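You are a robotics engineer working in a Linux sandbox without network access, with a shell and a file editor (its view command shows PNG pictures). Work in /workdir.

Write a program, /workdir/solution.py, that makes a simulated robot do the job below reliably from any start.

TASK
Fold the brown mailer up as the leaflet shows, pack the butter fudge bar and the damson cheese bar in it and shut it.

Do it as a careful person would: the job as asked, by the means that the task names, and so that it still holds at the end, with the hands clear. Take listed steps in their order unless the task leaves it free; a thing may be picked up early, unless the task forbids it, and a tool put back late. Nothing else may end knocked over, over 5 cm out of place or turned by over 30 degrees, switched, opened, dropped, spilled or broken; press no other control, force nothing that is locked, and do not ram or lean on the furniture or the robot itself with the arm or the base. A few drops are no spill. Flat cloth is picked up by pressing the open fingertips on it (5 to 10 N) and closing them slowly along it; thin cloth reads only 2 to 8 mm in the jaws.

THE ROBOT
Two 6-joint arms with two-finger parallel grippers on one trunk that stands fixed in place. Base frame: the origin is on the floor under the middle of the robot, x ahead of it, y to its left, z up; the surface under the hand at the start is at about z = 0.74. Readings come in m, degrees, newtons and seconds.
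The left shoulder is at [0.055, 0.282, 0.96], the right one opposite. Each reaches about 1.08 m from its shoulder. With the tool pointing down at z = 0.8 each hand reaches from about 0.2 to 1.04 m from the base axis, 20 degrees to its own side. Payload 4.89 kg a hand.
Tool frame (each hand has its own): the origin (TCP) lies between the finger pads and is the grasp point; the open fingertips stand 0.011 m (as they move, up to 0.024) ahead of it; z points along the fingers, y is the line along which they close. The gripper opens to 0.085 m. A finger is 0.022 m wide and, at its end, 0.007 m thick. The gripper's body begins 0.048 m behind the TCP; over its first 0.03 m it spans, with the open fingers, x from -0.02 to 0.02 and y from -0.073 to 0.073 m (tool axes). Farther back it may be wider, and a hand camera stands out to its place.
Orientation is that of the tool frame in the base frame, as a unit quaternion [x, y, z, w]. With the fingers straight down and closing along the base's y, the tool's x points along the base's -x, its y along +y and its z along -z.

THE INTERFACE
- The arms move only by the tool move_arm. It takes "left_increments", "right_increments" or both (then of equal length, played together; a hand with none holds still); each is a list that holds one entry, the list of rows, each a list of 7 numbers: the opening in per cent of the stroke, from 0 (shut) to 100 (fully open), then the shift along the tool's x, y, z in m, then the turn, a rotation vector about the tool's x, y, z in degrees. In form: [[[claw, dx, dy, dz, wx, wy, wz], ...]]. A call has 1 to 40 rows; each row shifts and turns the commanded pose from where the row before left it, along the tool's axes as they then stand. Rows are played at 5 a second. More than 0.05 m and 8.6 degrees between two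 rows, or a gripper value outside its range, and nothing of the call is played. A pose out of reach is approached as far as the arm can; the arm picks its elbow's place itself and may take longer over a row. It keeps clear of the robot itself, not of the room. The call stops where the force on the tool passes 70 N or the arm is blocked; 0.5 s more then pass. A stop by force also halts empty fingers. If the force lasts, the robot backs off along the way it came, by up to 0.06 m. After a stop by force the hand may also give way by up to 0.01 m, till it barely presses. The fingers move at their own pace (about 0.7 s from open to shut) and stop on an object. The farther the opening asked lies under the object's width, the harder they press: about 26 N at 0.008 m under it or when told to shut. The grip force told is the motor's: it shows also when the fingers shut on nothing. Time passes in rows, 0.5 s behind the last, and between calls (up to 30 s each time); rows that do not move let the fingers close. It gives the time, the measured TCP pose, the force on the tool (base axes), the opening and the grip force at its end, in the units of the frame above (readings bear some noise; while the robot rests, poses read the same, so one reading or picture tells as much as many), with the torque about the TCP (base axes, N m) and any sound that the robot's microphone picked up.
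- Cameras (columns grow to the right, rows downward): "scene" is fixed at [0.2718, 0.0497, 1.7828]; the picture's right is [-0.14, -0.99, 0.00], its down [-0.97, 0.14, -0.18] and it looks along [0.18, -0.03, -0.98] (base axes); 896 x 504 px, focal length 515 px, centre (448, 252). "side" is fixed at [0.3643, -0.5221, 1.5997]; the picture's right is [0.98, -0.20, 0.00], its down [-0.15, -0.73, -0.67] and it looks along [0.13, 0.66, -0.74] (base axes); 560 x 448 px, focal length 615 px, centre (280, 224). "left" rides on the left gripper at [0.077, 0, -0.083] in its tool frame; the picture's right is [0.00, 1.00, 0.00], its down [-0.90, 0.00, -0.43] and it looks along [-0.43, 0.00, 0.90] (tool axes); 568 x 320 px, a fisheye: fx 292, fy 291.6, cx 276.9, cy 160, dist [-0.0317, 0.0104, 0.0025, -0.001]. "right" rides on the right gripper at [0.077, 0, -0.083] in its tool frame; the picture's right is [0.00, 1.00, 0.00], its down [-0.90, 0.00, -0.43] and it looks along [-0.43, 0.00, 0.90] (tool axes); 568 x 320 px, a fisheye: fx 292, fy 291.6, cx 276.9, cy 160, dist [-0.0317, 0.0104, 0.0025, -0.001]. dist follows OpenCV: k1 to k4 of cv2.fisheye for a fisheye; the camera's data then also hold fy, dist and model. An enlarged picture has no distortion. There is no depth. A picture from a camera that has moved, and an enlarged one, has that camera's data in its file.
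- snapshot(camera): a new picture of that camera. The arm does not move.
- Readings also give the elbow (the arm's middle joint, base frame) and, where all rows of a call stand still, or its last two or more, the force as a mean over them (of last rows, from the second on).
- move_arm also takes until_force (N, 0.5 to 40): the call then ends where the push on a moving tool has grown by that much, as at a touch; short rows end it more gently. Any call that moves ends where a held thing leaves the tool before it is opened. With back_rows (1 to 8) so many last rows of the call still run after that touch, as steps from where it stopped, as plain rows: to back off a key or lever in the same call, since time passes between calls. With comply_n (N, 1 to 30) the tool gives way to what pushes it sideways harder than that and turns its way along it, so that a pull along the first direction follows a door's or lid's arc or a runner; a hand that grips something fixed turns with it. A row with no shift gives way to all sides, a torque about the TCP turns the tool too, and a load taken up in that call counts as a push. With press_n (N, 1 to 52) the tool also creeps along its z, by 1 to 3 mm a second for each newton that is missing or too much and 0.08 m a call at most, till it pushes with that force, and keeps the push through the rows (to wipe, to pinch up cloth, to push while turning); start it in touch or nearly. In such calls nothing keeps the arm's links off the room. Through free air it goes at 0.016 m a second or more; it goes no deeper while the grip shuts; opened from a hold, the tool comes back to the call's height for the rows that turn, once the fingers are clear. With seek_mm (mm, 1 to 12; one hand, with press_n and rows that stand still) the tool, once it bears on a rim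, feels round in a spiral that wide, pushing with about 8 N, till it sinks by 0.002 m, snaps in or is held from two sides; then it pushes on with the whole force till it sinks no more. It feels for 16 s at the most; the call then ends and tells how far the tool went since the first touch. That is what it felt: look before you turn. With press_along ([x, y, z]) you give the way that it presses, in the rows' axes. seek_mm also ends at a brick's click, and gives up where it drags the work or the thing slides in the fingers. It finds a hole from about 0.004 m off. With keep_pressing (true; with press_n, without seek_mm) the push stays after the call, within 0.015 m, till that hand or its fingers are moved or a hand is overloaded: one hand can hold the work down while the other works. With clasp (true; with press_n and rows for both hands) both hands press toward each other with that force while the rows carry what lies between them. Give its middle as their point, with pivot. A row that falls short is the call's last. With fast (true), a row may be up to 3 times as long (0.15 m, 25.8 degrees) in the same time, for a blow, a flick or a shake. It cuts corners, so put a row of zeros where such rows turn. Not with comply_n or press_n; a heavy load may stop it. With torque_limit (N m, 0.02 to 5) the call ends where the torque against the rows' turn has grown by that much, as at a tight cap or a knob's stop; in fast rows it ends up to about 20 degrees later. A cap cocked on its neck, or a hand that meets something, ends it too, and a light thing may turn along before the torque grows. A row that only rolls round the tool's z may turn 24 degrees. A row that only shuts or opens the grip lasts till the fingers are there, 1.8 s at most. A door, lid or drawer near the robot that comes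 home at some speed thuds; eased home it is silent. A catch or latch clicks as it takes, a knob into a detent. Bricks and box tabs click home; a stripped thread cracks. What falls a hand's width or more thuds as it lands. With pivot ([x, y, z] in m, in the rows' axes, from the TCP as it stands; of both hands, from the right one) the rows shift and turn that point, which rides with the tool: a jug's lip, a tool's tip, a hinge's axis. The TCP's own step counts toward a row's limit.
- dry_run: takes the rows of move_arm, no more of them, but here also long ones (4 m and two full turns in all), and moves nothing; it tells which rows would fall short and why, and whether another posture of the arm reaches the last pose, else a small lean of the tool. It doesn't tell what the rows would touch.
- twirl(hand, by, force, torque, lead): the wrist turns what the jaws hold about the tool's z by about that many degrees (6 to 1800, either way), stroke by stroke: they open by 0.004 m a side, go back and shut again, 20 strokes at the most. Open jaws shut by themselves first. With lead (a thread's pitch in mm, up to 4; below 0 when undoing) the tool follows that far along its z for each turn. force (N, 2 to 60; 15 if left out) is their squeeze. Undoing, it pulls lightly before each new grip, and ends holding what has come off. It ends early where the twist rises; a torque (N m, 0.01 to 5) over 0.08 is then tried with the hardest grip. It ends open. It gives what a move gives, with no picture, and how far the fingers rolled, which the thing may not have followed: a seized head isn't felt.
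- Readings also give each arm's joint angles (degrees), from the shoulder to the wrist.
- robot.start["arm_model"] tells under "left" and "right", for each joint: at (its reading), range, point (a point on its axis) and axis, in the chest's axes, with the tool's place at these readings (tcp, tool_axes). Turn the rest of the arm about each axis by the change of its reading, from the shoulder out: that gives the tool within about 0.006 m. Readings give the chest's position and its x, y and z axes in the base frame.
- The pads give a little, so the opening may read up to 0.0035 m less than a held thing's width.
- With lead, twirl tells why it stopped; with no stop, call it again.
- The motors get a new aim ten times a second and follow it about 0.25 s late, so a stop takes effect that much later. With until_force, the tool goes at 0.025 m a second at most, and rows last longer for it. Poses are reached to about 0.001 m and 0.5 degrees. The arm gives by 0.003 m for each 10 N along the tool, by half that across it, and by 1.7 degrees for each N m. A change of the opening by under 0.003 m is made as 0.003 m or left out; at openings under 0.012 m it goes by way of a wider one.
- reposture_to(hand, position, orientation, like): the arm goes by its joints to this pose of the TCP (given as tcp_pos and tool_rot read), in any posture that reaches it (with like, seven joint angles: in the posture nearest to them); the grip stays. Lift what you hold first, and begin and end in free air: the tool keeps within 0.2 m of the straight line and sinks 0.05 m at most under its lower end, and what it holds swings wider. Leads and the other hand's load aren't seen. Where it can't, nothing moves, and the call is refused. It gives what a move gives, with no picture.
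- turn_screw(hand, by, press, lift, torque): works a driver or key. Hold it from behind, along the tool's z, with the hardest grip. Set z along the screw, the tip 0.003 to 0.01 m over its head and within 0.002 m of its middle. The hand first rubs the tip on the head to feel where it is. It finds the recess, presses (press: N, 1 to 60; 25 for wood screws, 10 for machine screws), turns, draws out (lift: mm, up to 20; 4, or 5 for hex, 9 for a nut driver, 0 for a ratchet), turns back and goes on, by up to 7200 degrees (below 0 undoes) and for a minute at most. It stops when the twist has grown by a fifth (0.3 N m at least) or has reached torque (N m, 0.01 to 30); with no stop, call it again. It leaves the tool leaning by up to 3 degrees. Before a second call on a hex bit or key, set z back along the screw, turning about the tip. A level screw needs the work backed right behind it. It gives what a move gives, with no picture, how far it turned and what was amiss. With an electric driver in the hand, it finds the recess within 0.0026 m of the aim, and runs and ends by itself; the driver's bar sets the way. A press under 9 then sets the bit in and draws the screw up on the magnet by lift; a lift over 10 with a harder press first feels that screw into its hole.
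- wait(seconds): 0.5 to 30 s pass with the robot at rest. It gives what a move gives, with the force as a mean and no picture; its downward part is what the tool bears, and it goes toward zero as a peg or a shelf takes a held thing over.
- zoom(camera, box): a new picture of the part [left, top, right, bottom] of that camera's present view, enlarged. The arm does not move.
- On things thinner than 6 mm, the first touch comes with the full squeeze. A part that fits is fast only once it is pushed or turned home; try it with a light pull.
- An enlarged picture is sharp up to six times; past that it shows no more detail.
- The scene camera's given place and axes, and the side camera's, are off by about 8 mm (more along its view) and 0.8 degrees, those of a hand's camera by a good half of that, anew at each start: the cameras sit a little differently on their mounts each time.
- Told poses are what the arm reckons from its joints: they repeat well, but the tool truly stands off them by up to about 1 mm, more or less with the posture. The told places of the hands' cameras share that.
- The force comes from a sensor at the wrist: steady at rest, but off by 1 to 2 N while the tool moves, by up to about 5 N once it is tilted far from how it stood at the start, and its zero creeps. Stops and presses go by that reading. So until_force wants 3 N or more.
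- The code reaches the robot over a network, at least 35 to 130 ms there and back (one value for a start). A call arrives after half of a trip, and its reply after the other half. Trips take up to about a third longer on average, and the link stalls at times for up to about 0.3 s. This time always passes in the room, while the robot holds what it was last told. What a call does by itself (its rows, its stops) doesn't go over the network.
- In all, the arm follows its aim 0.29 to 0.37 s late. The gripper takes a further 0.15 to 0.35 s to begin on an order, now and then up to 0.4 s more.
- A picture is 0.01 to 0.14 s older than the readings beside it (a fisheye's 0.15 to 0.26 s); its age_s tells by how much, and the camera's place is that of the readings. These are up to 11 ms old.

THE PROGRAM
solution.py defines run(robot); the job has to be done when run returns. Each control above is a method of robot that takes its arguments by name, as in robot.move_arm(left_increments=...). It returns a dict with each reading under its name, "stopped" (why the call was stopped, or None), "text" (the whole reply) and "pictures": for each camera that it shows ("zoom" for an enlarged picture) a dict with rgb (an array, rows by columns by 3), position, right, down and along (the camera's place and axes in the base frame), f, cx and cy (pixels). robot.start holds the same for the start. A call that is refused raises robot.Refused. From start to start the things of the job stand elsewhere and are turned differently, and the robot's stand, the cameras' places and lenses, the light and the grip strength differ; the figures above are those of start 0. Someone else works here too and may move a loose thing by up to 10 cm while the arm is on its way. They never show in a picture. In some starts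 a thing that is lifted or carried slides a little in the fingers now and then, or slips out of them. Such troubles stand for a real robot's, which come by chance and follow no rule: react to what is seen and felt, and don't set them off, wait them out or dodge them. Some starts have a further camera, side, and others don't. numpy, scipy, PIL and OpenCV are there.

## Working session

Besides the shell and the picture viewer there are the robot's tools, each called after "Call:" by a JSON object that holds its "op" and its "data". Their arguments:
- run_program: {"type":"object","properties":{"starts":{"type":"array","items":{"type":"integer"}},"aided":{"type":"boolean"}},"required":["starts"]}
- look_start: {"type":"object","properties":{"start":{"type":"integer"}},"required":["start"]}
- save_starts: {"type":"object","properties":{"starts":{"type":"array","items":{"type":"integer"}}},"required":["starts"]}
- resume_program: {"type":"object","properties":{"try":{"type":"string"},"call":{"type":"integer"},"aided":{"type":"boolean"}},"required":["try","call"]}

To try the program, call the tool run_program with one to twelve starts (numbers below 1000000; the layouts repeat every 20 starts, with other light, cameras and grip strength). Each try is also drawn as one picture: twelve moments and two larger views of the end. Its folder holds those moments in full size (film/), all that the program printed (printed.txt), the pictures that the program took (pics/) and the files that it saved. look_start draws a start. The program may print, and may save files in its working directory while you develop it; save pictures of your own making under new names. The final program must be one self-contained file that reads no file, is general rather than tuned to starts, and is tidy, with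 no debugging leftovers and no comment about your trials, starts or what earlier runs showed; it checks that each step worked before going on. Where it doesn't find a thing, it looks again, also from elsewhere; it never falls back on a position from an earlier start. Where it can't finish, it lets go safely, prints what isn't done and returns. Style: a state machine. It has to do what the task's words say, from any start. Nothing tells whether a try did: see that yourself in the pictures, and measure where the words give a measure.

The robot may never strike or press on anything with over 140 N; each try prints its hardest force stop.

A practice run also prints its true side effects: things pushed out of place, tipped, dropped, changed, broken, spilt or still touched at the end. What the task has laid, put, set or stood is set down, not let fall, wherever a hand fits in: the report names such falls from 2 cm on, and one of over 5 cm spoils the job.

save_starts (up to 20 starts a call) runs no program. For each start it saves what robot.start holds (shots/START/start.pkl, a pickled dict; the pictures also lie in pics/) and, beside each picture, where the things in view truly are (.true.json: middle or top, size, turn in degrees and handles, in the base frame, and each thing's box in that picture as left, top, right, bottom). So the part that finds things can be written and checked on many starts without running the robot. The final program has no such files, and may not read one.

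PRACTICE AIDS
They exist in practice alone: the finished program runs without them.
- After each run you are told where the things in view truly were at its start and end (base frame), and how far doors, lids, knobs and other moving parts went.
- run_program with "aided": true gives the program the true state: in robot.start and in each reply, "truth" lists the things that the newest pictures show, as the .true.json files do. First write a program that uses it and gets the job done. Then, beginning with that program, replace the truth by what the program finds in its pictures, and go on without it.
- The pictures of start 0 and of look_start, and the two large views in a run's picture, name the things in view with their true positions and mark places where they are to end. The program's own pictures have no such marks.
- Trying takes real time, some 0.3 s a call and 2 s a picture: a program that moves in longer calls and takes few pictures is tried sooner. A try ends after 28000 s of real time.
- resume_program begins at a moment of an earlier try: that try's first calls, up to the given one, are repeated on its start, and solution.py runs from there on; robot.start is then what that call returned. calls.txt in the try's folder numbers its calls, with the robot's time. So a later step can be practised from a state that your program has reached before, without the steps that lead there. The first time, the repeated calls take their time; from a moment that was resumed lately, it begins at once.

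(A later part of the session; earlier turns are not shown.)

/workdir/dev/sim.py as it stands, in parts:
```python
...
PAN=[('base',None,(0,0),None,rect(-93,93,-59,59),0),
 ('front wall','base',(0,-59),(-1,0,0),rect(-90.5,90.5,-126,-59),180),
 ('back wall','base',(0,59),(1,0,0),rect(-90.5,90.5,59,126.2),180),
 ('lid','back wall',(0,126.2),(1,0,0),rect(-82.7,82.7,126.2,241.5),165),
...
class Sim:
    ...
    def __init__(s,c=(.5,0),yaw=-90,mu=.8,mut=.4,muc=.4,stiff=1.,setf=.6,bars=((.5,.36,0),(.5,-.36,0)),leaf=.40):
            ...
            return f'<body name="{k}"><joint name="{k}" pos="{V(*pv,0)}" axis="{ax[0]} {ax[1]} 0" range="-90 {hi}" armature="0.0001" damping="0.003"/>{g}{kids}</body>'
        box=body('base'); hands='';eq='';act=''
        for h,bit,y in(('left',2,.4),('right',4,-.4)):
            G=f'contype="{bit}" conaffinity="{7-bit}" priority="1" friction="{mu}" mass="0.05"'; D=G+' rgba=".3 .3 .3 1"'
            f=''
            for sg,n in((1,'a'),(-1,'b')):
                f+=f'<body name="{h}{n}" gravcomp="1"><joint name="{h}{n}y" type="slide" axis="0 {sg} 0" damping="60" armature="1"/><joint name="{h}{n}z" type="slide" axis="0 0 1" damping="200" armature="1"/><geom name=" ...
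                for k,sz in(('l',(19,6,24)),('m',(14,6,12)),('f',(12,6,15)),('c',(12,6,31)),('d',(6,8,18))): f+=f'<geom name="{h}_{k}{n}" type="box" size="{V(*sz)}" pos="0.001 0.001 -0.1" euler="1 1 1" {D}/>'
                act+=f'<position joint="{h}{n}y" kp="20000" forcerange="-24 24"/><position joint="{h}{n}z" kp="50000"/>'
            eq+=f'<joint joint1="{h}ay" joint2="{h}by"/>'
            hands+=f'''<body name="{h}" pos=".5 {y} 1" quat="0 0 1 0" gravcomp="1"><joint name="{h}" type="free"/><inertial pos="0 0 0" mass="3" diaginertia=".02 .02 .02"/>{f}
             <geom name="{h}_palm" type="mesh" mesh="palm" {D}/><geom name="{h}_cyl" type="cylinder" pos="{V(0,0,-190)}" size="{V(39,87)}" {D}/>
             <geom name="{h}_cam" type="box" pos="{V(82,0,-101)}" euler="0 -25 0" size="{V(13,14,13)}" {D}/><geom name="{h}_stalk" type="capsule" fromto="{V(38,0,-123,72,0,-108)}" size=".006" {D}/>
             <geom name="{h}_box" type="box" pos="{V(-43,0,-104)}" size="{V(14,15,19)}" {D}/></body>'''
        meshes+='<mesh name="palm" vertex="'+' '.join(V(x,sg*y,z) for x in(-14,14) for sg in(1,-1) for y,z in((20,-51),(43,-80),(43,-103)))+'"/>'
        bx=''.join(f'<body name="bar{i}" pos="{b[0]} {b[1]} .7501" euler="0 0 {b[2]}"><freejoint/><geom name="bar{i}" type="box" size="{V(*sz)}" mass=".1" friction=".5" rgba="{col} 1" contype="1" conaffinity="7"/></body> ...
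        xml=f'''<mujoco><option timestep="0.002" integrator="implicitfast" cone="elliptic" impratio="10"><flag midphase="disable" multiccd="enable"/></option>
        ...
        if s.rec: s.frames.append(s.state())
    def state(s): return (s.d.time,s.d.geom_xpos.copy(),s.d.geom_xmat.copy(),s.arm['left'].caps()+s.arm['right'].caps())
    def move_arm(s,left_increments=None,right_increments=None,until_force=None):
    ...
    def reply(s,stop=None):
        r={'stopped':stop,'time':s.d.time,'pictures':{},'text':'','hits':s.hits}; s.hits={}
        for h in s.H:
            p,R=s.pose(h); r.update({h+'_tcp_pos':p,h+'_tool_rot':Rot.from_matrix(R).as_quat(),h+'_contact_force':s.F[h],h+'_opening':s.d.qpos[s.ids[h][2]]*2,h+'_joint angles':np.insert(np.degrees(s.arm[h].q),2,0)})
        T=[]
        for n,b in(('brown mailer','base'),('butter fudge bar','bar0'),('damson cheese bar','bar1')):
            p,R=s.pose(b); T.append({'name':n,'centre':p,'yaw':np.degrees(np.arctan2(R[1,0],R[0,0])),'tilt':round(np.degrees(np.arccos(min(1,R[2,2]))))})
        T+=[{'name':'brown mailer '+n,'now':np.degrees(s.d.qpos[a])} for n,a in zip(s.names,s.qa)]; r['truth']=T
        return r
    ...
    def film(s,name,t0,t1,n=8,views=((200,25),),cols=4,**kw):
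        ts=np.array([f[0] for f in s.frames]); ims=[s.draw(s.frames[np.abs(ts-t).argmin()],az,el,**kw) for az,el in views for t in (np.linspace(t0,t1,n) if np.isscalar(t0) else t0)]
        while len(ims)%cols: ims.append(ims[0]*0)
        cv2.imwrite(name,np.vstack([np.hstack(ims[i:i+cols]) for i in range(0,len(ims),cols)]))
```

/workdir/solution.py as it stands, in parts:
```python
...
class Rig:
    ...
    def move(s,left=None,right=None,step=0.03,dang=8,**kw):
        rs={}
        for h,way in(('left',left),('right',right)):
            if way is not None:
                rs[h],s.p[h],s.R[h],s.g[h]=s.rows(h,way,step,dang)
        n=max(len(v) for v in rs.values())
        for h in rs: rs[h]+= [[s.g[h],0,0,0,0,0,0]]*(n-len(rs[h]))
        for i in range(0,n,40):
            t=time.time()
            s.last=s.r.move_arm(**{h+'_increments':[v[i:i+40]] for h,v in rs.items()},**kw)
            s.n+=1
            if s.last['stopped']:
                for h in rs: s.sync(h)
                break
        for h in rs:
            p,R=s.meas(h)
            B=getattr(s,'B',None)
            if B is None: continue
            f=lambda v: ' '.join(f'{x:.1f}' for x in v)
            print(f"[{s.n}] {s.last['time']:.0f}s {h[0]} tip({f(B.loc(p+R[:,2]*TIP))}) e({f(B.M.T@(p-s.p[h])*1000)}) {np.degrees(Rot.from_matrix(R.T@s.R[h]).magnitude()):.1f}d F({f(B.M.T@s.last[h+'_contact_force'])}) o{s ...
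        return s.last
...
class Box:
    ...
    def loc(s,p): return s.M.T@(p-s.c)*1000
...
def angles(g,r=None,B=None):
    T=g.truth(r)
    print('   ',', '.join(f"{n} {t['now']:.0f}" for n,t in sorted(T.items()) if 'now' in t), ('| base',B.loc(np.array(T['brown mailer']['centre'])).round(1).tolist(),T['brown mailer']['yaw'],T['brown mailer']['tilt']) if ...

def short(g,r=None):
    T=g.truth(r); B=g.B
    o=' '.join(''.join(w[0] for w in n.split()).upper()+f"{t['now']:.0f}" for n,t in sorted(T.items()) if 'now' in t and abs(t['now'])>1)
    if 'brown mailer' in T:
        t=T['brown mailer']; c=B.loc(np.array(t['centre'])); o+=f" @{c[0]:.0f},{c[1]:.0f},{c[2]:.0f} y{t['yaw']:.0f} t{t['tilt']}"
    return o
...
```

```bash
cd /workdir && cat > dev/core.py <<'EOF'
import collections

import cv2
import numpy as np
from scipy import ndimage, optimize
from scipy.spatial.transform import Rotation

# Lengths are in millimetres, angles in degrees and forces in newtons.
TABLE = 740.0
STROKE = 85.0
LEFT, RIGHT = -1, 1
NAME = {LEFT: "left", RIGHT: "right"}
UP = np.array([0.0, 0.0, 1.0])

Pose = collections.namedtuple("Pose", "pos rot gap")


class Failed(Exception):
    """A step did not do what it should."""


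def sin(angle):
    return np.sin(np.radians(angle))


def cos(angle):
    return np.cos(np.radians(angle))


def wrap(angle):
    return (angle + 180.0) % 360.0 - 180.0


def norm(vector):
    return float(np.linalg.norm(vector))


def turn(rotvec):
    return cv2.Rodrigues(np.radians(np.asarray(rotvec, float)))[0]


def turn_between(a, b):
    return np.degrees(Rotation.from_matrix(a.T @ b).as_rotvec())


def sweep(first, last, step):
    return np.linspace(first, last, int(np.ceil(abs(last - first) / step)) + 1)


def tool(camera, lean=(0, 0)):
    """Fingers down, the camera side facing a heading, the body leaning toward the two level axes."""
    x = np.array([cos(camera), sin(camera), 0.0])
    return turn([-lean[1], lean[0], 0]) @ np.column_stack([x, np.cross(-UP, x), -UP])


def finger_reach(gap):
    """How far the fingertips stand ahead of the TCP at this opening."""
    return 57.2 * np.sqrt(1 - ((gap / 2 - 5.6) / 57.5) ** 2) - 33.5


class Frame:
    """A level frame on the table."""

    def __init__(self, x, y, yaw, z=TABLE):
        self.origin = np.array([x, y, z], float)
        self.yaw = float(yaw)
        self.axes = turn([0, 0, yaw])

    def world(self, point):
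        return self.origin + np.asarray(point, float) @ self.axes.T

    def local(self, point):
        return (np.asarray(point, float) - self.origin) @ self.axes

    def pose(self, point, rot, gap=0.0, offset=(0, 0, 0)):
        """The pose that puts the spot at `offset` (tool axes) from between the fingertips on `point`."""
        rot = self.axes @ rot
        return Pose(self.world(point) - rot @ (np.add(offset, UP * finger_reach(gap))), rot, gap)


class Rig:
    """Turns lists of poses into rows and keeps track of the commanded pose of each hand."""

    def __init__(self, robot):
        self.robot = robot
        self.reply = robot.start
        self.aim = {hand: self.measured(hand) for hand in NAME}

    def reading(self, hand, name):
        return np.array(self.reply[f"{NAME[hand]}_{name}"], float)

    def measured(self, hand):
        rot = Rotation.from_quat(self.reading(hand, "tool_rot")).as_matrix()
        return Pose(self.reading(hand, "tcp_pos") * 1000, rot, float(self.reading(hand, "opening")) * 1000)

    def tip(self, hand):
        pose = self.measured(hand)
        return pose.pos + pose.rot[:, 2] * finger_reach(pose.gap)

    def force(self, hand):
        return self.reading(hand, "contact_force")

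    def shifted(self, hand, shift, gap=None):
        pose = self.aim[hand]
        return Pose(pose.pos + shift, pose.rot, pose.gap if gap is None else gap)

    def move(self, paths, step=35.0, **options):
        """Play each hand's list of poses, leg by leg together. Returns why it stopped, or None."""
        rows = {hand: [] for hand in paths}
        for leg in range(max(map(len, paths.values()))):
            goals = {hand: path[min(leg, len(path) - 1)] for hand, path in paths.items()}
            turns = {hand: turn_between(self.aim[hand].rot, goal.rot) for hand, goal in goals.items()}
            count = max(max(norm(goal.pos - self.aim[hand].pos) / step, norm(turns[hand]) / 8.4, 1)
                        for hand, goal in goals.items())
            count = int(np.ceil(count))
            for hand, goal in goals.items():
                rot, spin = self.aim[hand].rot, turns[hand] / count
                shift = (goal.pos - self.aim[hand].pos) / count / 1000
                claw = float(np.clip(goal.gap / STROKE * 100, 0, 100))
                for _ in range(count):
                    rows[hand].append([claw, *(rot.T @ shift).tolist(), *spin.tolist()])
                    rot = rot @ turn(spin)
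                self.aim[hand] = goal
        for first in range(0, len(next(iter(rows.values()))), 40):
            calls = {f"{NAME[hand]}_increments": [rows[hand][first:first + 40]] for hand in rows}
            self.reply = self.robot.move_arm(**calls, **options)
            if self.reply["stopped"]:
                for hand in rows:
                    self.aim[hand] = self.measured(hand)._replace(gap=self.aim[hand].gap)
                break
        return self.reply["stopped"]

    def touch(self, hand, shift, force=4.0):
        """Creep along `shift` until something is felt."""
        return self.move({hand: [self.shifted(hand, shift)]}, step=3.0, until_force=force)
EOF
cat > dev/dbg.py <<'EOF'

# ---- dev logging
np.set_printoptions(precision=1, suppress=True, linewidth=200)
class Dbg: B=None; n=0; T={}; quiet=False
def truth(r):
    for t in r.get('truth',[]): Dbg.T[t['name'].replace('brown mailer ','')]=t
    return {t['name'].replace('brown mailer ',''):t for t in r.get('truth',[])}
def short(r):
    T=truth(r); B=Dbg.B
    ab=lambda n:''.join(w[0] for w in n.split()).upper()
    o=' '.join(ab(n)+f"{t['now']:.0f}" for n,t in sorted(T.items()) if 'now' in t and abs(t['now'])>1.5)
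    if 'brown mailer' in T and B:
        t=T['brown mailer']; c=B.local(np.array(t['centre'])*1000); o+=f" @{c[0]:.0f},{c[1]:.0f},{c[2]:.0f} y{wrap(t['yaw']-B.yaw):.0f}"+(f" t{t['tilt']}" if t['tilt'] else '')
    return o
_move=Rig.move
def _logged(s,paths,*a,**k):
    want={h:p[-1] for h,p in paths.items()}
    st=_move(s,paths,*a,**k); B=Dbg.B; f=lambda v:','.join(f'{x:.0f}' for x in v); Dbg.n+=1
    if B is None or Dbg.quiet: return st
    o=f"{s.reply['time']:.0f}s"
    for h in paths:
        m=s.measured(h); e=B.axes.T@(m.pos-s.aim[h].pos); F=B.axes.T@s.force(h)
        o+=f" {NAME[h][0]}({f(B.local(s.tip(h)))})"+(f" e{f(e)}" if norm(e)>1.6 else '')+(' F'+','.join(f'{x:.1f}' for x in F) if norm(F)>1.3 else '')+(f" o{m.gap:.0f}" if m.gap>1 else '')
    if st: o+=' STOP '+('touch' if 'as much as was asked' in st or st=='touch' else st[:150])
    snd=[l for l in s.reply.get('text','').split('\n') if 'sound' in l.lower() or 'heard' in l.lower()]
    print(o,'|',short(s.reply),*snd,' '.join(f'{k}={v:.0f}' for k,v in s.reply.get('hits',{}).items() if not('_pad' in k and 'table' not in k and k.count('_pad')==1 and v<25)))
    return st
Rig.move=_logged
def peek(rig,name=None,uvz=(0,0,40),cam='scene',w=110):
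    if not hasattr(rig.robot,'zoom'): return
    P=Dbg.P[cam]; d=Dbg.B.world(uvz)/1000-P['position']; x=P['cx']+P['f']*(d@P['right'])/(d@P['along']); y=P['cy']+P['f']*(d@P['down'])/(d@P['along'])
    H,W=P['rgb'].shape[:2]; h=w*H/W
    r=rig.robot.zoom(camera=cam,box=[int(max(0,x-w)),int(max(0,y-h)),int(min(W,x+w)),int(min(H,y+h))])
    print('  peek',name,short(r)); return r
def true_frame(r=None):
    if r is not None: truth(r)
    t=Dbg.T['brown mailer']; yaw=t['yaw']
    for n,o in(('lid',0),('back wall',0),('front wall',180)):
        if n in Dbg.T: a=Dbg.T[n]['axis']; y=np.degrees(np.arctan2(a[1],a[0]))+o if 0 else yaw
    Dbg.B=Frame(t['centre'][0]*1000,t['centre'][1]*1000,yaw); return Dbg.B
EOF
cat > dev/e1.py <<'EOF'

FRONT, BACK = -1, 1
def press(rig, hand, box, spot, rot, gap, depth=12, above=110):
    rig.move({hand:[box.pose((*spot,above),rot,gap),box.pose((*spot,16),rot,gap)]})
    rig.touch(hand,-UP*20,5)
    rig.move({hand:[rig.shifted(hand,-UP*depth)]})
def rim(end, reach, angle, u, squeeze, drop=0):
    r=reach-squeeze
    return (u, end*(59+r*cos(angle)+1.5*sin(angle)+11), max(0,1.5+r*sin(angle)-1.5*cos(angle)-drop))
def run(robot):
    rig=Rig(robot); Dbg.P=robot.start['pictures']; B=Dbg.B=Frame(488,71,-86.3)
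    D=tool(-90)
    rig.move({LEFT:[B.pose((-30,-3,110),tool(180,(-20,0)),75)],RIGHT:[B.pose((60,-160,110),D)]})
    press(rig,LEFT,B,(-30,-3),tool(180,(-20,0)),75)
    u=22
    rig.move({RIGHT:[B.pose((u,-145,20),D),B.pose((u,-143,0),D)]})
    rig.move({RIGHT:[B.pose(rim(FRONT,67,0,u,s),D) for s in(0,3,6,6)]+[B.pose(rim(FRONT,67,a,u,6,a/10),D) for a in sweep(0,60,4)]})
    rig.move({RIGHT:[B.pose(rim(FRONT,67,a,u,s,10),D) for a,s in((45,-3),(25,-15))]+[B.pose((90,-150,130),D),B.pose((110,0,130),D),B.pose((u,325,60),D),B.pose((u,322,10),D),B.pose((u,321,0),D)]})
    peek(rig,'a',(0,150,0),w=130)
    rig.touch(RIGHT,-B.axes[:,1]*15,3)
    e=B.local(rig.tip(RIGHT))[1]-11-59
    rig.move({RIGHT:[B.pose(rim(BACK,e,0,u,2),D)]*2})
    for a0,a1 in((0,6),(6,14),(14,24),(24,45),(45,70)):
        rig.move({RIGHT:[B.pose(rim(BACK,e,a,u,2+min(a,20)/10,a/6),D) for a in sweep(a0,a1,2.5)[1:]]})
    rig.move({RIGHT:[B.pose(rim(BACK,e,a,u,0,20),D) for a in sweep(70,25,6)]})
    rig.move({LEFT:[rig.shifted(LEFT,UP*40),B.pose((-195,0,50),tool(180,(-25,0)),85)]})
    press(rig,LEFT,B,(-195,0),tool(180,(-25,0)),85,above=40)
    peek(rig,'b',(0,50,0),w=130)
    def over(a):
        if a<=90: return rim(BACK,e,a,u,0,20)
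        r=np.interp(a,[90,125,160],[e-20,200,130]); a2=a+np.interp(a,[90,125,160],[3,8,6])
        return (u,59+r*cos(a2)+1.5*sin(a2)+11,1.5+r*sin(a2)-1.5*cos(a2))
    for a0,a1 in((25,90),(90,120),(120,140),(140,155),(155,165)):
        rig.move({RIGHT:[B.pose(over(a),D) for a in sweep(a0,a1,6)[1:]]})
    rig.move({RIGHT:[B.pose(over(a),D) for a in sweep(165,70,8)[1:]]+[B.pose((u,200,290),D)]})
    peek(rig,'c',(0,0,40),w=130)
    if 'side' in Dbg.P: peek(rig,'d',(0,0,40),cam='side',w=130)
EOF
cat > dev/loc.py <<'EOF'
"""usage: loc.py exp.py [t0 t1 az el span]  - run an experiment in the local replica"""
import sys,time; sys.path.insert(0,'/workdir/dev')
from sim import *
def go(exp,c=(0.488,0.071),yaw=-86.3,**k):
    S=Sim(c,yaw,**k); S.rec=True
    src=''.join(open('/workdir/dev/'+f).read() for f in ['core.py','dbg.py']+exp.split(','))
    ns={}; exec(src,ns); ns['run'](S); return S
if __name__=='__main__':
    S=go(sys.argv[1]); a=[float(x) for x in sys.argv[2:]]
    if a: S.film('/workdir/pics/f.png',a[0],min(a[1],S.d.time),8,at=(.5,.07,.84),span=a[4],views=((a[2],a[3]),))
EOF
sed -i "s/s.arm\['left'\].caps()+s.arm\['right'\].caps())/s.arm['left'].caps()[5:]+s.arm['right'].caps()[5:])/" dev/sim.py
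cat > mk.sh <<'EOF'
#!/bin/sh
cd /workdir/dev && cat core.py dbg.py "$@" > ../solution.py
EOF
chmod +x mk.sh; time python3 dev/loc.py e1.py 8 70 250 20 0.8
```

```text
3s l(-30,-3,110) o75 r(60,-160,110) |  @0,-0,1 y0 
5s l(-30,-3,16) o75 |  @0,-0,1 y0 
6s l(-30,-3,7) o75 STOP touch |  @-0,-0,1 y0 
7s l(-30,-3,6) e0,-0,12 F0.3,0.0,29.1 o75 |  @-0,-0,1 y0 
9s r(22,-143,0) |  @-0,0,1 y0 
13s r(22,-105,50) e0,-3,3 F0.4,-8.6,6.8 | FW57 @-0,2,1 y1 
19s r(22,321,0) | FW25 @-0,2,1 y1 
20s r(22,317,0) STOP touch | FW25 @-0,2,1 y1 
21s r(22,316,0) e-0,2,0 F-0.0,4.4,0.1 | FW25 @-0,2,1 y1 
22s r(22,315,25) e0,2,0 F0.2,5.3,0.2 | BW3 FW25 L3 TF2 @-0,2,1 y1 
23s r(22,309,57) e0,2,0 F0.6,6.0,0.8 | BW7 FW25 L8 TF4 @-0,2,1 y1 
25s r(22,294,95) e0,2,0 F0.9,5.5,1.3 | BW11 FW25 L14 TF7 @-0,1,1 y1 
27s r(22,243,164) F0.6,1.5,-0.2 | BW21 FW25 L30 TF5 @-0,1,1 y1 
30s r(22,154,217) | BW2 FW25 L8 @-0,1,1 y1 
32s r(22,294,84) | BW2 FW25 L8 @-0,1,1 y1 
34s l(-195,-0,50) o85 | BW2 FW25 L8 @-0,1,3 y1 t2 
35s l(-195,0,16) o85 | BW2 FW25 L8 @-0,1,3 y1 t2 
36s l(-195,0,8) o85 STOP touch | BW2 FW25 L8 @-0,1,1 y1 
37s l(-195,0,7) e0,0,11 F0.3,0.0,28.5 o85 | BW2 FW25 L8 @-0,1,2 y1 
40s r(22,72,228) | BW2 FW25 L8 @-0,1,2 y1 
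42s r(22,-52,165) | BW2 FW25 L8 @-0,1,2 y1 
43s r(22,-72,95) | BW2 FW25 L8 @-0,1,2 y1 
45s r(22,-62,48) | BW2 FW25 L8 @-0,1,2 y1 
46s r(22,-58,23) | BW2 FW25 L8 @-0,1,2 y1 
50s r(22,200,290) | BW2 FW25 L8 @-0,1,2 y1 
real	0m6.176s
user	0m5.947s
sys	0m0.184s
```

```bash
cd /workdir && python3 dev/loc.py e1.py 22 30 270 0 0.6 >/dev/null
```

```text
(no output)
```

View /workdir/pics/f.png

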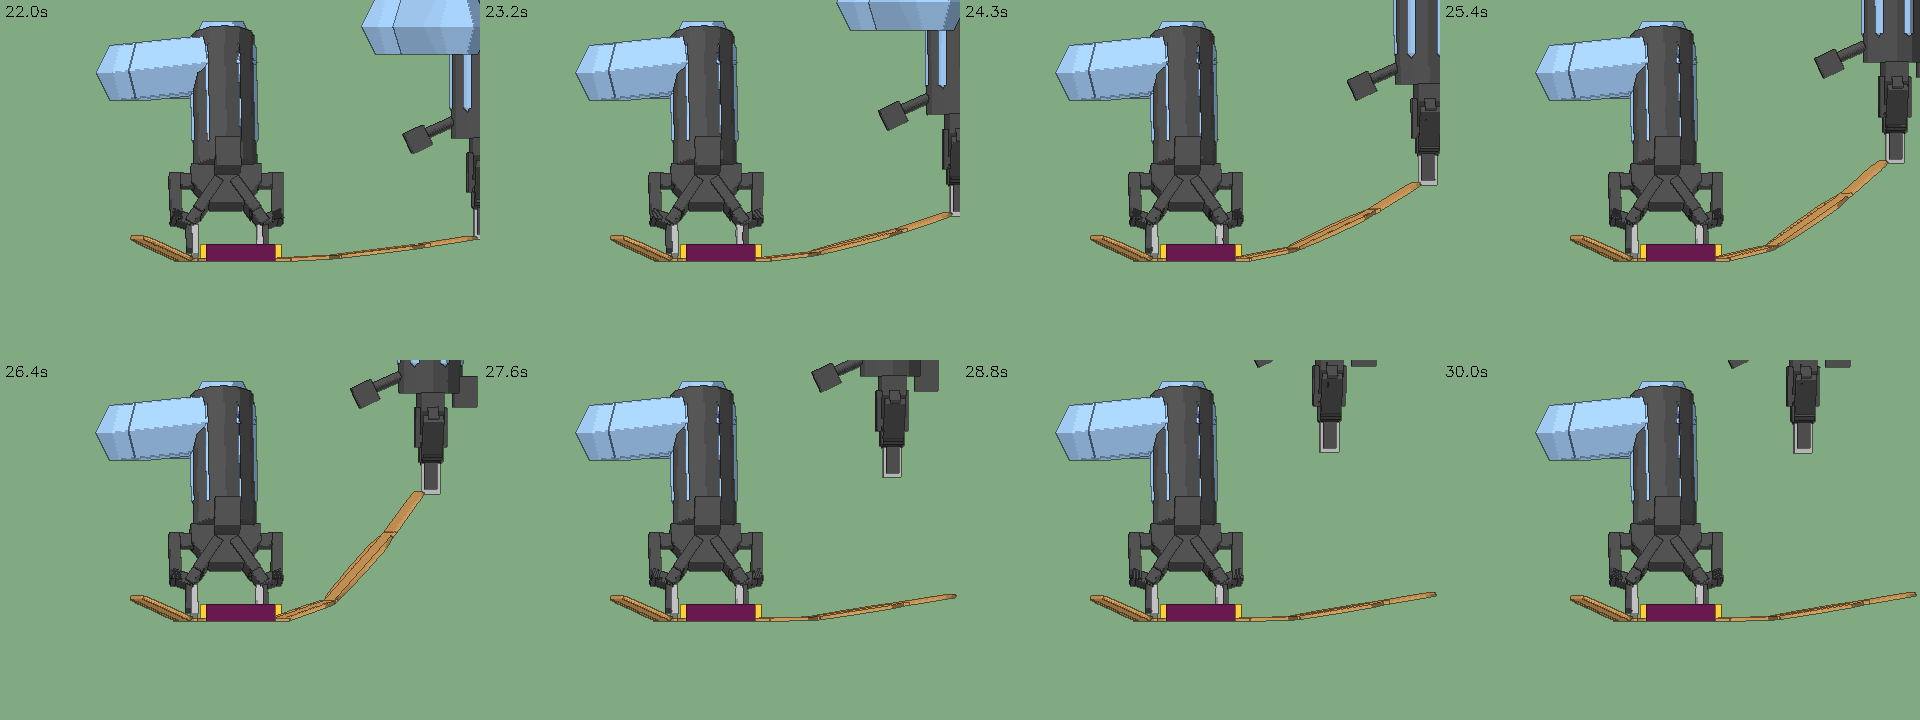

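```bash
cd /workdir && cat > dev/e1.py <<'EOF'

FRONT, BACK = -1, 1
def press(rig, hand, box, spot, rot, gap, depth=12, above=110):
    rig.move({hand:[box.pose((*spot,above),rot,gap),box.pose((*spot,16),rot,gap)]})
    rig.touch(hand,-UP*20,5)
    rig.move({hand:[rig.shifted(hand,-UP*depth)]})
def rim(end, reach, angle, u, squeeze, drop=0):
    r=reach-squeeze
    return (u, end*(59+r*cos(angle)+1.5*sin(angle)+11), max(0,1.5+r*sin(angle)-1.5*cos(angle)-drop))
def run(robot):
    rig=Rig(robot); Dbg.P=robot.start['pictures']; B=Dbg.B=Frame(488,71,-86.3)
    D=tool(-90)
    rig.move({LEFT:[B.pose((-30,-3,110),tool(180,(-20,0)),75)],RIGHT:[B.pose((60,-160,110),D)]})
    press(rig,LEFT,B,(-30,-3),tool(180,(-20,0)),75)
    u=22
    rig.move({RIGHT:[B.pose((u,-145,20),D),B.pose((u,-143,0),D)]})
    rig.move({RIGHT:[B.pose(rim(FRONT,67,0,u,s),D) for s in(0,3,6,6)]+[B.pose(rim(FRONT,67,a,u,6,a/10),D) for a in sweep(0,60,4)]})
    rig.move({RIGHT:[B.pose(rim(FRONT,67,a,u,s,10),D) for a,s in((45,-3),(25,-15))]+[B.pose((90,-150,130),D),B.pose((110,0,130),D),B.pose((u,325,60),D),B.pose((u,322,10),D),B.pose((u,321,0),D)]})
    peek(rig,'a',(0,150,0),w=130)
    rig.touch(RIGHT,-B.axes[:,1]*15,3)
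    e=B.local(rig.tip(RIGHT))[1]-11-59
    rig.move({RIGHT:[B.pose(rim(BACK,e,0,u,2),D)]*2})
    for a0,a1 in((0,6),(6,14),(14,24),(24,32),(32,40)):
        rig.move({RIGHT:[B.pose(rim(BACK,e,a,u,2+a/9),D) for a in sweep(a0,a1,2.5)[1:]]})
    rig.move({RIGHT:[B.pose(rim(BACK,e,a,u,a/9-(40-a)/3),D) for a in sweep(40,5,6)]})
    def under(a,deep,lean):
        r=e-deep
        return B.pose((u,59+r*cos(a),1.5+r*sin(a)),tool(-90,(0,lean)),0,(11,0,0))
    rig.move({RIGHT:[under(2.5,-5,20),under(2.5,5,20),under(2.5,8,20)]})
    for a0,a1 in((2.5,15),(15,30),(30,50),(50,75)):
        rig.move({RIGHT:[under(a,np.interp(a,[2.5,30,60],[8,13,28]),20) for a in sweep(a0,a1,4)[1:]]})
    rig.move({RIGHT:[under(a,20,20) for a in sweep(75,25,6)]})
    rig.move({LEFT:[rig.shifted(LEFT,UP*40),B.pose((-195,0,50),tool(180,(-25,0)),85)]})
    press(rig,LEFT,B,(-195,0),tool(180,(-25,0)),85,above=40)
    peek(rig,'b',(0,50,0),w=130)
    def over(a): return under(a,e-np.interp(a,[90,125,160],[e-28,200,140]),np.interp(a,[60,110],[20,0]))
    for a0,a1 in((25,90),(90,120),(120,140),(140,155),(155,165),(165,172)):
        rig.move({RIGHT:[over(a) for a in sweep(a0,a1,6)[1:]]})
    rig.move({RIGHT:[over(a) for a in sweep(172,70,8)[1:]]+[B.pose((u,200,290),D)]})
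    peek(rig,'c',(0,0,40),w=130)
    if 'side' in Dbg.P: peek(rig,'d',(0,0,40),cam='side',w=130)
EOF
python3 dev/loc.py e1.py | tail -n +7
```

```text
19s r(22,321,0) | FW25 @-0,2,1 y1 
20s r(22,317,0) STOP touch | FW25 @-0,2,1 y1 
21s r(22,316,0) e-0,2,0 F-0.0,4.4,0.1 | FW25 @-0,2,1 y1 
22s r(22,315,26) e0,2,0 F0.2,5.2,0.2 | BW3 FW25 L4 TF2 @-0,2,1 y1 
23s r(22,308,59) e0,2,0 F0.4,5.2,0.6 | BW7 FW25 L8 TF4 @-0,2,1 y1 
25s r(22,293,99) e0,2,0 F0.5,4.2,0.7 | BW13 FW25 L14 TF6 @-0,1,1 y1 
26s r(22,276,128) F0.5,2.5,0.1 | BW17 FW25 L19 TF6 @-0,1,1 y1 
27s r(22,256,155) F1.1,2.5,0.6 | BW25 FW25 L20 TF6 @-0,1,1 y1 
29s r(22,327,23) | BW5 FW25 L2 @-0,1,1 y1 
31s r(22,308,8) | BW5 FW25 L2 @-0,1,1 y1 
32s r(22,298,59) | BW12 FW25 L7 TF2 @-0,1,1 y1 
34s r(22,272,114) | BW21 FW25 L14 TF4 @-0,1,1 y1 !limit right j2=5
35s r(22,214,169) F0.4,1.5,0.3 | BW39 FW25 L17 TF5 @-0,1,1 y1 !limit right j2=-15
37s r(22,126,209) | BW65 FW25 L14 TF3 @-0,1,1 y1 !limit right j2=-46
40s r(22,275,94) | BW28 FW25 L3 @-0,1,1 y1 !limit right j2=0
42s l(-195,-0,50) o85 | BW28 FW25 L3 @-0,1,1 y1 
43s l(-195,0,16) o85 | BW28 FW25 L3 @-0,1,1 y1 
45s l(-195,-0,8) o85 STOP touch | BW28 FW25 L3 @-0,1,1 y1 
45s l(-195,0,7) e0,0,11 F0.3,0.0,28.5 o85 | BW28 FW25 L3 @-0,1,2 y1 
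48s r(22,70,218) | BW81 FW25 L13 TF2 @-0,0,3 y0 !limit right j2=-71
50s r(22,-31,178) | BW111 FW25 L13 @-0,0,2 y0 !limit right j2=-96 !low=1
51s r(22,-64,114) F0.0,-0.1,1.4 | BW133 FW25 L12 @-0,0,1 y0 !limit right j2=-104 !low=1
52s r(22,-65,65) F0.0,-1.4,2.7 | BW138 FW25 LBE-3 L30 RBE-3 @-0,0,1 y0 !limit right j2=-107 !low=1
53s r(22,-65,39) F0.0,-0.7,3.6 | BW140 FW23 LBE-4 L46 RBE-4 @-0,0,1 y0 !limit right j2=-108 !low=1
54s r(22,-68,25) e0,0,4 F0.1,1.0,10.4 | BW145 FW3 LBE-10 L49 RBE-10 TF-6 @-0,0,1 y0 !limit right j2=-109 !low=1
58s r(22,200,290) | BW78 FW25 L21 @-0,0,2 y0 !limit right j2=-43 !low=1
```

```bash
cd /workdir && python3 - <<'EOF'
s=open('dev/e1.py').read()
s=s.replace('under(2.5,-5,20),under(2.5,5,20),under(2.5,8,20)','under(1.5,-5,10),under(1.5,3,10),under(1.5,5,10)').replace('[8,13,28]),20)','[5,12,28]),10)').replace('under(a,20,20)','under(a,20,10)').replace('[20,0]))','[10,0]))')
s=s.replace("((25,90),(90,120),(120,140),(140,155),(155,165),(165,172))","((25,90),(90,120),(120,135),(135,145),(145,155))").replace('sweep(172,70,8)','sweep(155,70,8)')
s+='''
    def fo(a):
        r=np.interp(a,[20,60,90],[60,45,50]); return B.pose((u,-59-r*cos(a)-1.5*sin(a),1.5+r*sin(a)-1.5*cos(a)),D,0,(-11,0,0))
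    rig.move({RIGHT:[B.pose((200,150,200),D),B.pose((200,-150,150),D),B.pose((u,-150,80),D),B.pose((u,-140,8),D)]})
    rig.move({RIGHT:[B.pose(rim(FRONT,67,a,u,2,20),D) for a in sweep(25,90,8)]})
    for a0,a1 in((90,115),(115,125),(125,132),(132,140),(140,150),(150,160),(160,170)):
        rig.move({RIGHT:[fo(a) for a in sweep(a0,a1,6)[1:]]+[fo(a1)]*2})
        if norm(rig.force(RIGHT))>35: break
    peek(rig,'e',(0,0,40),cam='side',w=130)
    rig.move({RIGHT:[fo(a) for a in sweep(a1,50,8)[1:]]})
    peek(rig,'f',(0,0,40),w=130)
'''
open('dev/e1.py','w').write(s)
EOF
python3 dev/loc.py e1.py | tail -n +16; ./mk.sh e1.py
```

```text
31s r(22,311,6) | BW5 FW25 L2 @-0,1,1 y1 !limit right j2=-16 !low=1
32s r(22,300,61) | BW13 FW25 L7 TF2 @-0,1,1 y1 !limit right j2=1
34s r(22,273,117) | BW22 FW25 L14 TF4 @-0,1,1 y1 !limit right j2=1
35s r(22,214,171) F0.6,1.6,0.3 | BW31 FW25 L28 TF5 @-0,1,1 y1 
37s r(22,127,211) F0.4,1.2,0.4 | BW53 FW25 L31 TF3 @-0,1,1 y1 
40s r(22,275,96) | BW22 FW25 L12 @-0,1,1 y0 
42s l(-195,-0,50) o85 | BW22 FW25 L12 @-0,1,1 y0 
43s l(-195,0,16) o85 | BW22 FW25 L12 @-0,1,1 y0 
44s l(-195,-0,8) o85 STOP touch | BW22 FW25 L12 @-0,1,1 y0 
45s l(-195,-0,7) e0,0,11 F0.3,0.0,28.5 o85 | BW22 FW25 L12 @-0,1,2 y0 
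48s r(22,70,219) | BW71 FW25 L27 TF2 @-0,-0,3 y0 
50s r(22,-31,178) F0.0,0.2,1.4 | BW100 FW25 L30 TF2 @-0,-0,2 y0 
51s r(22,-59,132) F0.0,-0.1,1.5 | BW117 FW25 L29 @-0,-0,2 y0 
52s r(22,-66,97) F0.0,-0.5,1.6 | BW127 FW25 L29 @-0,-0,1 y0 
53s r(22,-65,65) F0.0,-1.2,2.3 | BW136 FW25 L34 @-0,-0,1 y0 
56s r(22,200,290) | BW71 FW25 L13 @-0,-0,2 y0 
62s r(22,-140,8) | BW71 FW25 L13 @-0,-0,2 y0 
64s r(22,-73,47) e0,-1,1 F0.5,-3.3,1.9 | BW71 FW86 L13 @-0,3,1 y1 
66s r(23,-52,48) e1,-2,0 F1.8,-4.2,0.2 | BW71 FW101 L13 @-0,10,2 y3 
68s r(22,-44,45) e0,-1,2 F0.7,-3.3,3.7 | BW71 FW111 L13 @-0,10,1 y3 
69s r(22,-39,41) e0,-1,2 F0.2,-2.8,4.5 | BW71 FW118 L13 @-0,10,1 y3 
70s r(22,-34,37) e-0,-1,2 F-0.2,-2.1,4.9 | BW71 FW127 L13 @-0,10,1 y3 
72s r(22,-28,31) e-0,-1,3 F-0.3,-2.2,7.2 | BW71 FW138 LFE-2 L13 RFE-2 @-0,11,1 y3 
73s r(22,-25,26) e-0,-2,6 F-0.4,-4.3,14.7 | BW71 FW145 LFE-8 L13 RFE-8 @-0,11,1 y3 
75s r(22,-23,22) e-0,-3,10 F-0.3,-6.3,25.1 | BW71 FW151 LFE-17 L13 RFE-17 @-0,11,1 y3 
78s r(22,-102,38) | BW71 FW82 L13 @-1,12,2 y3 
```

Call:
{"op": "run_program", "data": {"starts": [3], "aided": true}}

```text
start 3: the program ran to its end; ended at 87 s after 47 calls; force stops 1, the hardest at 103 N; side effects: sweet box left inner is still touched; picture: runs/010_start3/film.png
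truly, at the start (base frame, m): brown mailer middle [0.488, 0.071, 0.741], turned -86.0 degrees; butter fudge bar middle [0.469, 0.395, 0.75], turned 154.0 degrees; brown mailer inside top [0.492, 0.071, 0.743], turned -86.0 degrees; damson cheese bar middle [0.508, -0.238, 0.75], turned 163.0 degrees; brown mailer right wall top middle [0.498, -0.093, 0.741], turned to 0.0 degrees (shut 90.0, open 0.0); brown mailer right back ear middle [0.586, -0.04, 0.741], turned to 0.0 degrees (shut 90.0, open 0.0); brown mailer left lid wing middle [0.665, 0.189, 0.741], turned to 0.0 degrees (shut 90.0, open 0.0); brown mailer right outer wall middle [0.495, -0.056, 0.741], turned to -0.0 degrees (shut 90.0, open 0.0); brown mailer right inner wall middle [0.5, -0.129, 0.741], turned to 0.0 degrees (shut 90.0, open 0.0); brown mailer left back ear middle [0.571, 0.192, 0.741], turned to 0.0 degrees (shut 90.0, open 0.0); brown mailer left inner wall middle [0.475, 0.271, 0.741], turned to 0.0 degrees (shut 90.0, open 0.0); brown mailer left wall top middle [0.477, 0.234, 0.741], turned to 0.0 degrees (shut 90.0, open 0.0); brown mailer right lid wing middle [0.678, -0.025, 0.741], turned to 0.0 degrees (shut 90.0, open 0.0); brown mailer left outer wall middle [0.48, 0.198, 0.741], turned to -0.0 degrees (shut 90.0, open 0.0); brown mailer right front ear middle [0.404, -0.051, 0.741], turned to -0.0 degrees (shut 90.0, open 0.0); brown mailer back wall middle [0.58, 0.077, 0.741], turned to -0.0 degrees (shut 90.0, open 0.0)
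truly, at the end (base frame, m): brown mailer middle [0.49, 0.072, 0.742], turned -85.0 degrees; butter fudge bar middle [0.469, 0.395, 0.75], turned 154.0 degrees; brown mailer inside top [0.494, 0.072, 0.743], turned -85.0 degrees; damson cheese bar middle [0.508, -0.238, 0.75], turned 163.0 degrees; brown mailer left inner wall middle [0.474, 0.271, 0.741], turned to 0.2 degrees (shut 90.0, open 0.0); brown mailer left wall top middle [0.477, 0.235, 0.742], turned to -0.3 degrees (shut 90.0, open 0.0); brown mailer front wall middle [0.398, 0.064, 0.743], turned to 2.6 degrees (shut 90.0, open 0.0); brown mailer left outer wall middle [0.48, 0.198, 0.742], turned to 0.0 degrees (shut 90.0, open 0.0); brown mailer right front ear middle [0.409, -0.051, 0.744], turned to 1.1 degrees (shut 90.0, open 0.0); brown mailer left back ear middle [0.572, 0.195, 0.742], turned to 0.0 degrees (shut 90.0, open 0.0); brown mailer left front ear middle [0.39, 0.18, 0.743], turned to 0.7 degrees (shut 90.0, open 0.0); brown mailer right outer wall middle [0.5, -0.055, 0.742], turned to 0.0 degrees (shut 90.0, open 0.0); brown mailer right wall top middle [0.503, -0.091, 0.742], turned to -0.0 degrees (shut 90.0, open 0.0); brown mailer left lid wing middle [0.665, 0.193, 0.742], turned to 0.0 degrees (shut 90.0, open 0.0); brown mailer back wall middle [0.582, 0.079, 0.742], turned to 0.1 degrees (shut 90.0, open 0.0); brown mailer right inner wall middle [0.506, -0.128, 0.742], turned to -0.0 degrees (shut 90.0, open 0.0)
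truly, parts that move: brown mailer right wall top turns from 90 (shut) to 0 (open) degrees: 0 at the start, 0 to 0 on the way, -0 at the end; brown mailer right back ear turns from 90 (shut) to 0 (open) degrees: 0 at the start, 0 to 0 on the way, 0 at the end; brown mailer left lid wing turns from 90 (shut) to 0 (open) degrees: 0 at the start, 0 to 0 on the way, 0 at the end; brown mailer right outer wall turns from 90 (shut) to 0 (open) degrees: -0 at the start, -0 to 0.1 on the way, 0 at the end; brown mailer right inner wall turns from 90 (shut) to 0 (open) degrees: 0 at the start, 0 to 0 on the way, -0 at the end; brown mailer left back ear turns from 90 (shut) to 0 (open) degrees: 0 at the start, 0 to 0 on the way, 0 at the end; brown mailer left inner wall turns from 90 (shut) to 0 (open) degrees: 0 at the start, 0 to 0.2 on the way, 0.2 at the end; brown mailer left wall top turns from 90 (shut) to 0 (open) degrees: 0 at the start, -0.3 to 0 on the way, -0.3 at the end
3s l(-30,-3,110) o75 r(60,-160,110) |  @0,0,1 y0 
5s l(-30,-3,16) o75 |  @0,0,1 y0 
6s l(-30,-3,7) F0.0,0.7,1.2 o76 STOP touch |  @0,0,1 y0 
7s l(-30,-2,6) e1,0,9 F1.9,-1.4,25.2 o81 |  @0,0,1 y0 
10s r(22,-143,0) |  @0,0,1 y0 
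14s r(22,-102,48) | FW3 @-1,4,1 y1 
20s r(21,321,0) | FW3 @-1,4,1 y1 
  peek a FW3 @-1,4,1 y1
21s r(22,316,1) F0.2,1.5,0.4 STOP touch | FW3 @-1,4,1 y1 
22s r(22,315,1) e-0,1,1 F1.5,4.1,1.1 | FW3 @-1,3,1 y1 
24s r(22,314,26) e-0,2,0 F0.4,3.2,-0.4 | BW3 FW3 L3 @-1,3,1 y1 
25s r(21,305,58) | FW3 @-1,2,1 y1 
27s r(21,291,99) | FW3 @-1,2,1 y1 
28s r(21,275,127) | FW3 @-1,2,1 y1 
30s r(21,254,154) | FW3 @-1,2,1 y1 
32s r(21,326,23) | FW3 @-1,2,1 y1 
33s r(23,320,10) e1,9,4 | FW3 @-1,2,1 y1 
35s r(23,306,64) e1,5,3 | FW3 @-1,2,1 y1 
36s r(23,277,119) e1,3,2 | FW3 @-1,2,1 y1 
38s r(23,215,170) e1,1,-1 | FW3 @-1,2,1 y1 
40s r(23,126,205) e2,-2,-5 | FW3 @-1,2,1 y1 
43s r(23,279,97) e1,4,2 | FW3 @-1,2,1 y1 
45s l(-195,0,60) e0,-0,9 o85 | FW3 @-1,2,1 y1 
46s l(-195,1,26) e0,0,10 o85 | FW3 @-1,2,1 y1 
48s l(-195,1,8) F0.9,0.9,1.4 o85 STOP touch | FW3 @-1,2,2 y1 
49s l(-195,1,7) e-0,-0,11 F3.3,-3.4,33.7 o86 | FW3 @-1,2,2 y1 
  peek b FW3 @-1,2,2 y1
53s r(23,70,210) e1,-2,-8 | FW3 @-1,2,2 y1 
55s r(23,-30,163) e1,0,-14 | FW3 @-1,2,2 y1 
56s r(22,-56,117) e1,2,-14 | FW3 @-1,2,2 y1 
57s r(22,-61,81) e0,4,-15 | FW3 @-1,2,2 y1 
58s r(22,-57,49) e-0,6,-15 | FW3 @-1,2,2 y1 
62s r(23,196,288) e1,-5,-2 | FW3 @-1,2,2 y1 
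  peek c FW3 @-1,2,2 y1
  peek d FW3 @-1,2,2 y1
68s r(21,-132,2) F0.3,0.1,1.4 STOP stopped in row 24 (right hand): the force on the tool passed its limit at 103 N (the readings are from after the stop); the commanded pose is now the  |  @-1,2,1 y1 
72s r(22,-73,46) e1,-1,-1 | FW3 @-1,2,2 y1 
74s r(22,-51,47) | FW3 @-1,2,1 y1 
75s r(22,-45,43) e0,-2,-0 | FW3 @-1,2,1 y1 
77s r(23,-39,39) e1,-2,-0 | FW3 @-1,2,1 y1 
78s r(22,-34,34) e0,-2,-1 | FW3 @-1,2,1 y1 
80s r(23,-30,27) e1,-2,-0 | FW3 @-1,2,2 y1 
81s r(22,-25,20) e0,-2,-0 | FW3 @-1,2,1 y1 
83s r(22,-23,12) e1,-2,0 | FW3 @-1,2,2 y1 
  peek e FW3 @-1,2,1 y1
87s r(22,-104,37) e1,-2,-1 | FW3 @-1,2,2 y1 
  peek f FW3 @-1,2,1 y1
```

```bash
cd /workdir && ls runs/010_start3 && cut -c1-420 runs/010_start3/calls.txt | sed -n '1,24p'
```

```text
calls.txt
film
film.png
pics
printed.txt
solution.py
1 3.1 s move_arm
2 4.6 s move_arm
3 6.4 s move_arm
4 7.3 s move_arm
5 9.5 s move_arm
6 14.2 s move_arm
7 19.8 s move_arm
8 19.9 s zoom
9 21.3 s move_arm
10 22.4 s move_arm
11 23.7 s move_arm
12 25.3 s move_arm
13 26.8 s move_arm
14 28.3 s move_arm
15 29.9 s move_arm
16 32.0 s move_arm
17 33.1 s move_arm
18 34.6 s move_arm
19 36.3 s move_arm
20 38.0 s move_arm
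21 40.1 s move_arm
22 42.9 s move_arm
23 45.0 s move_arm
24 46.1 s move_arm
```

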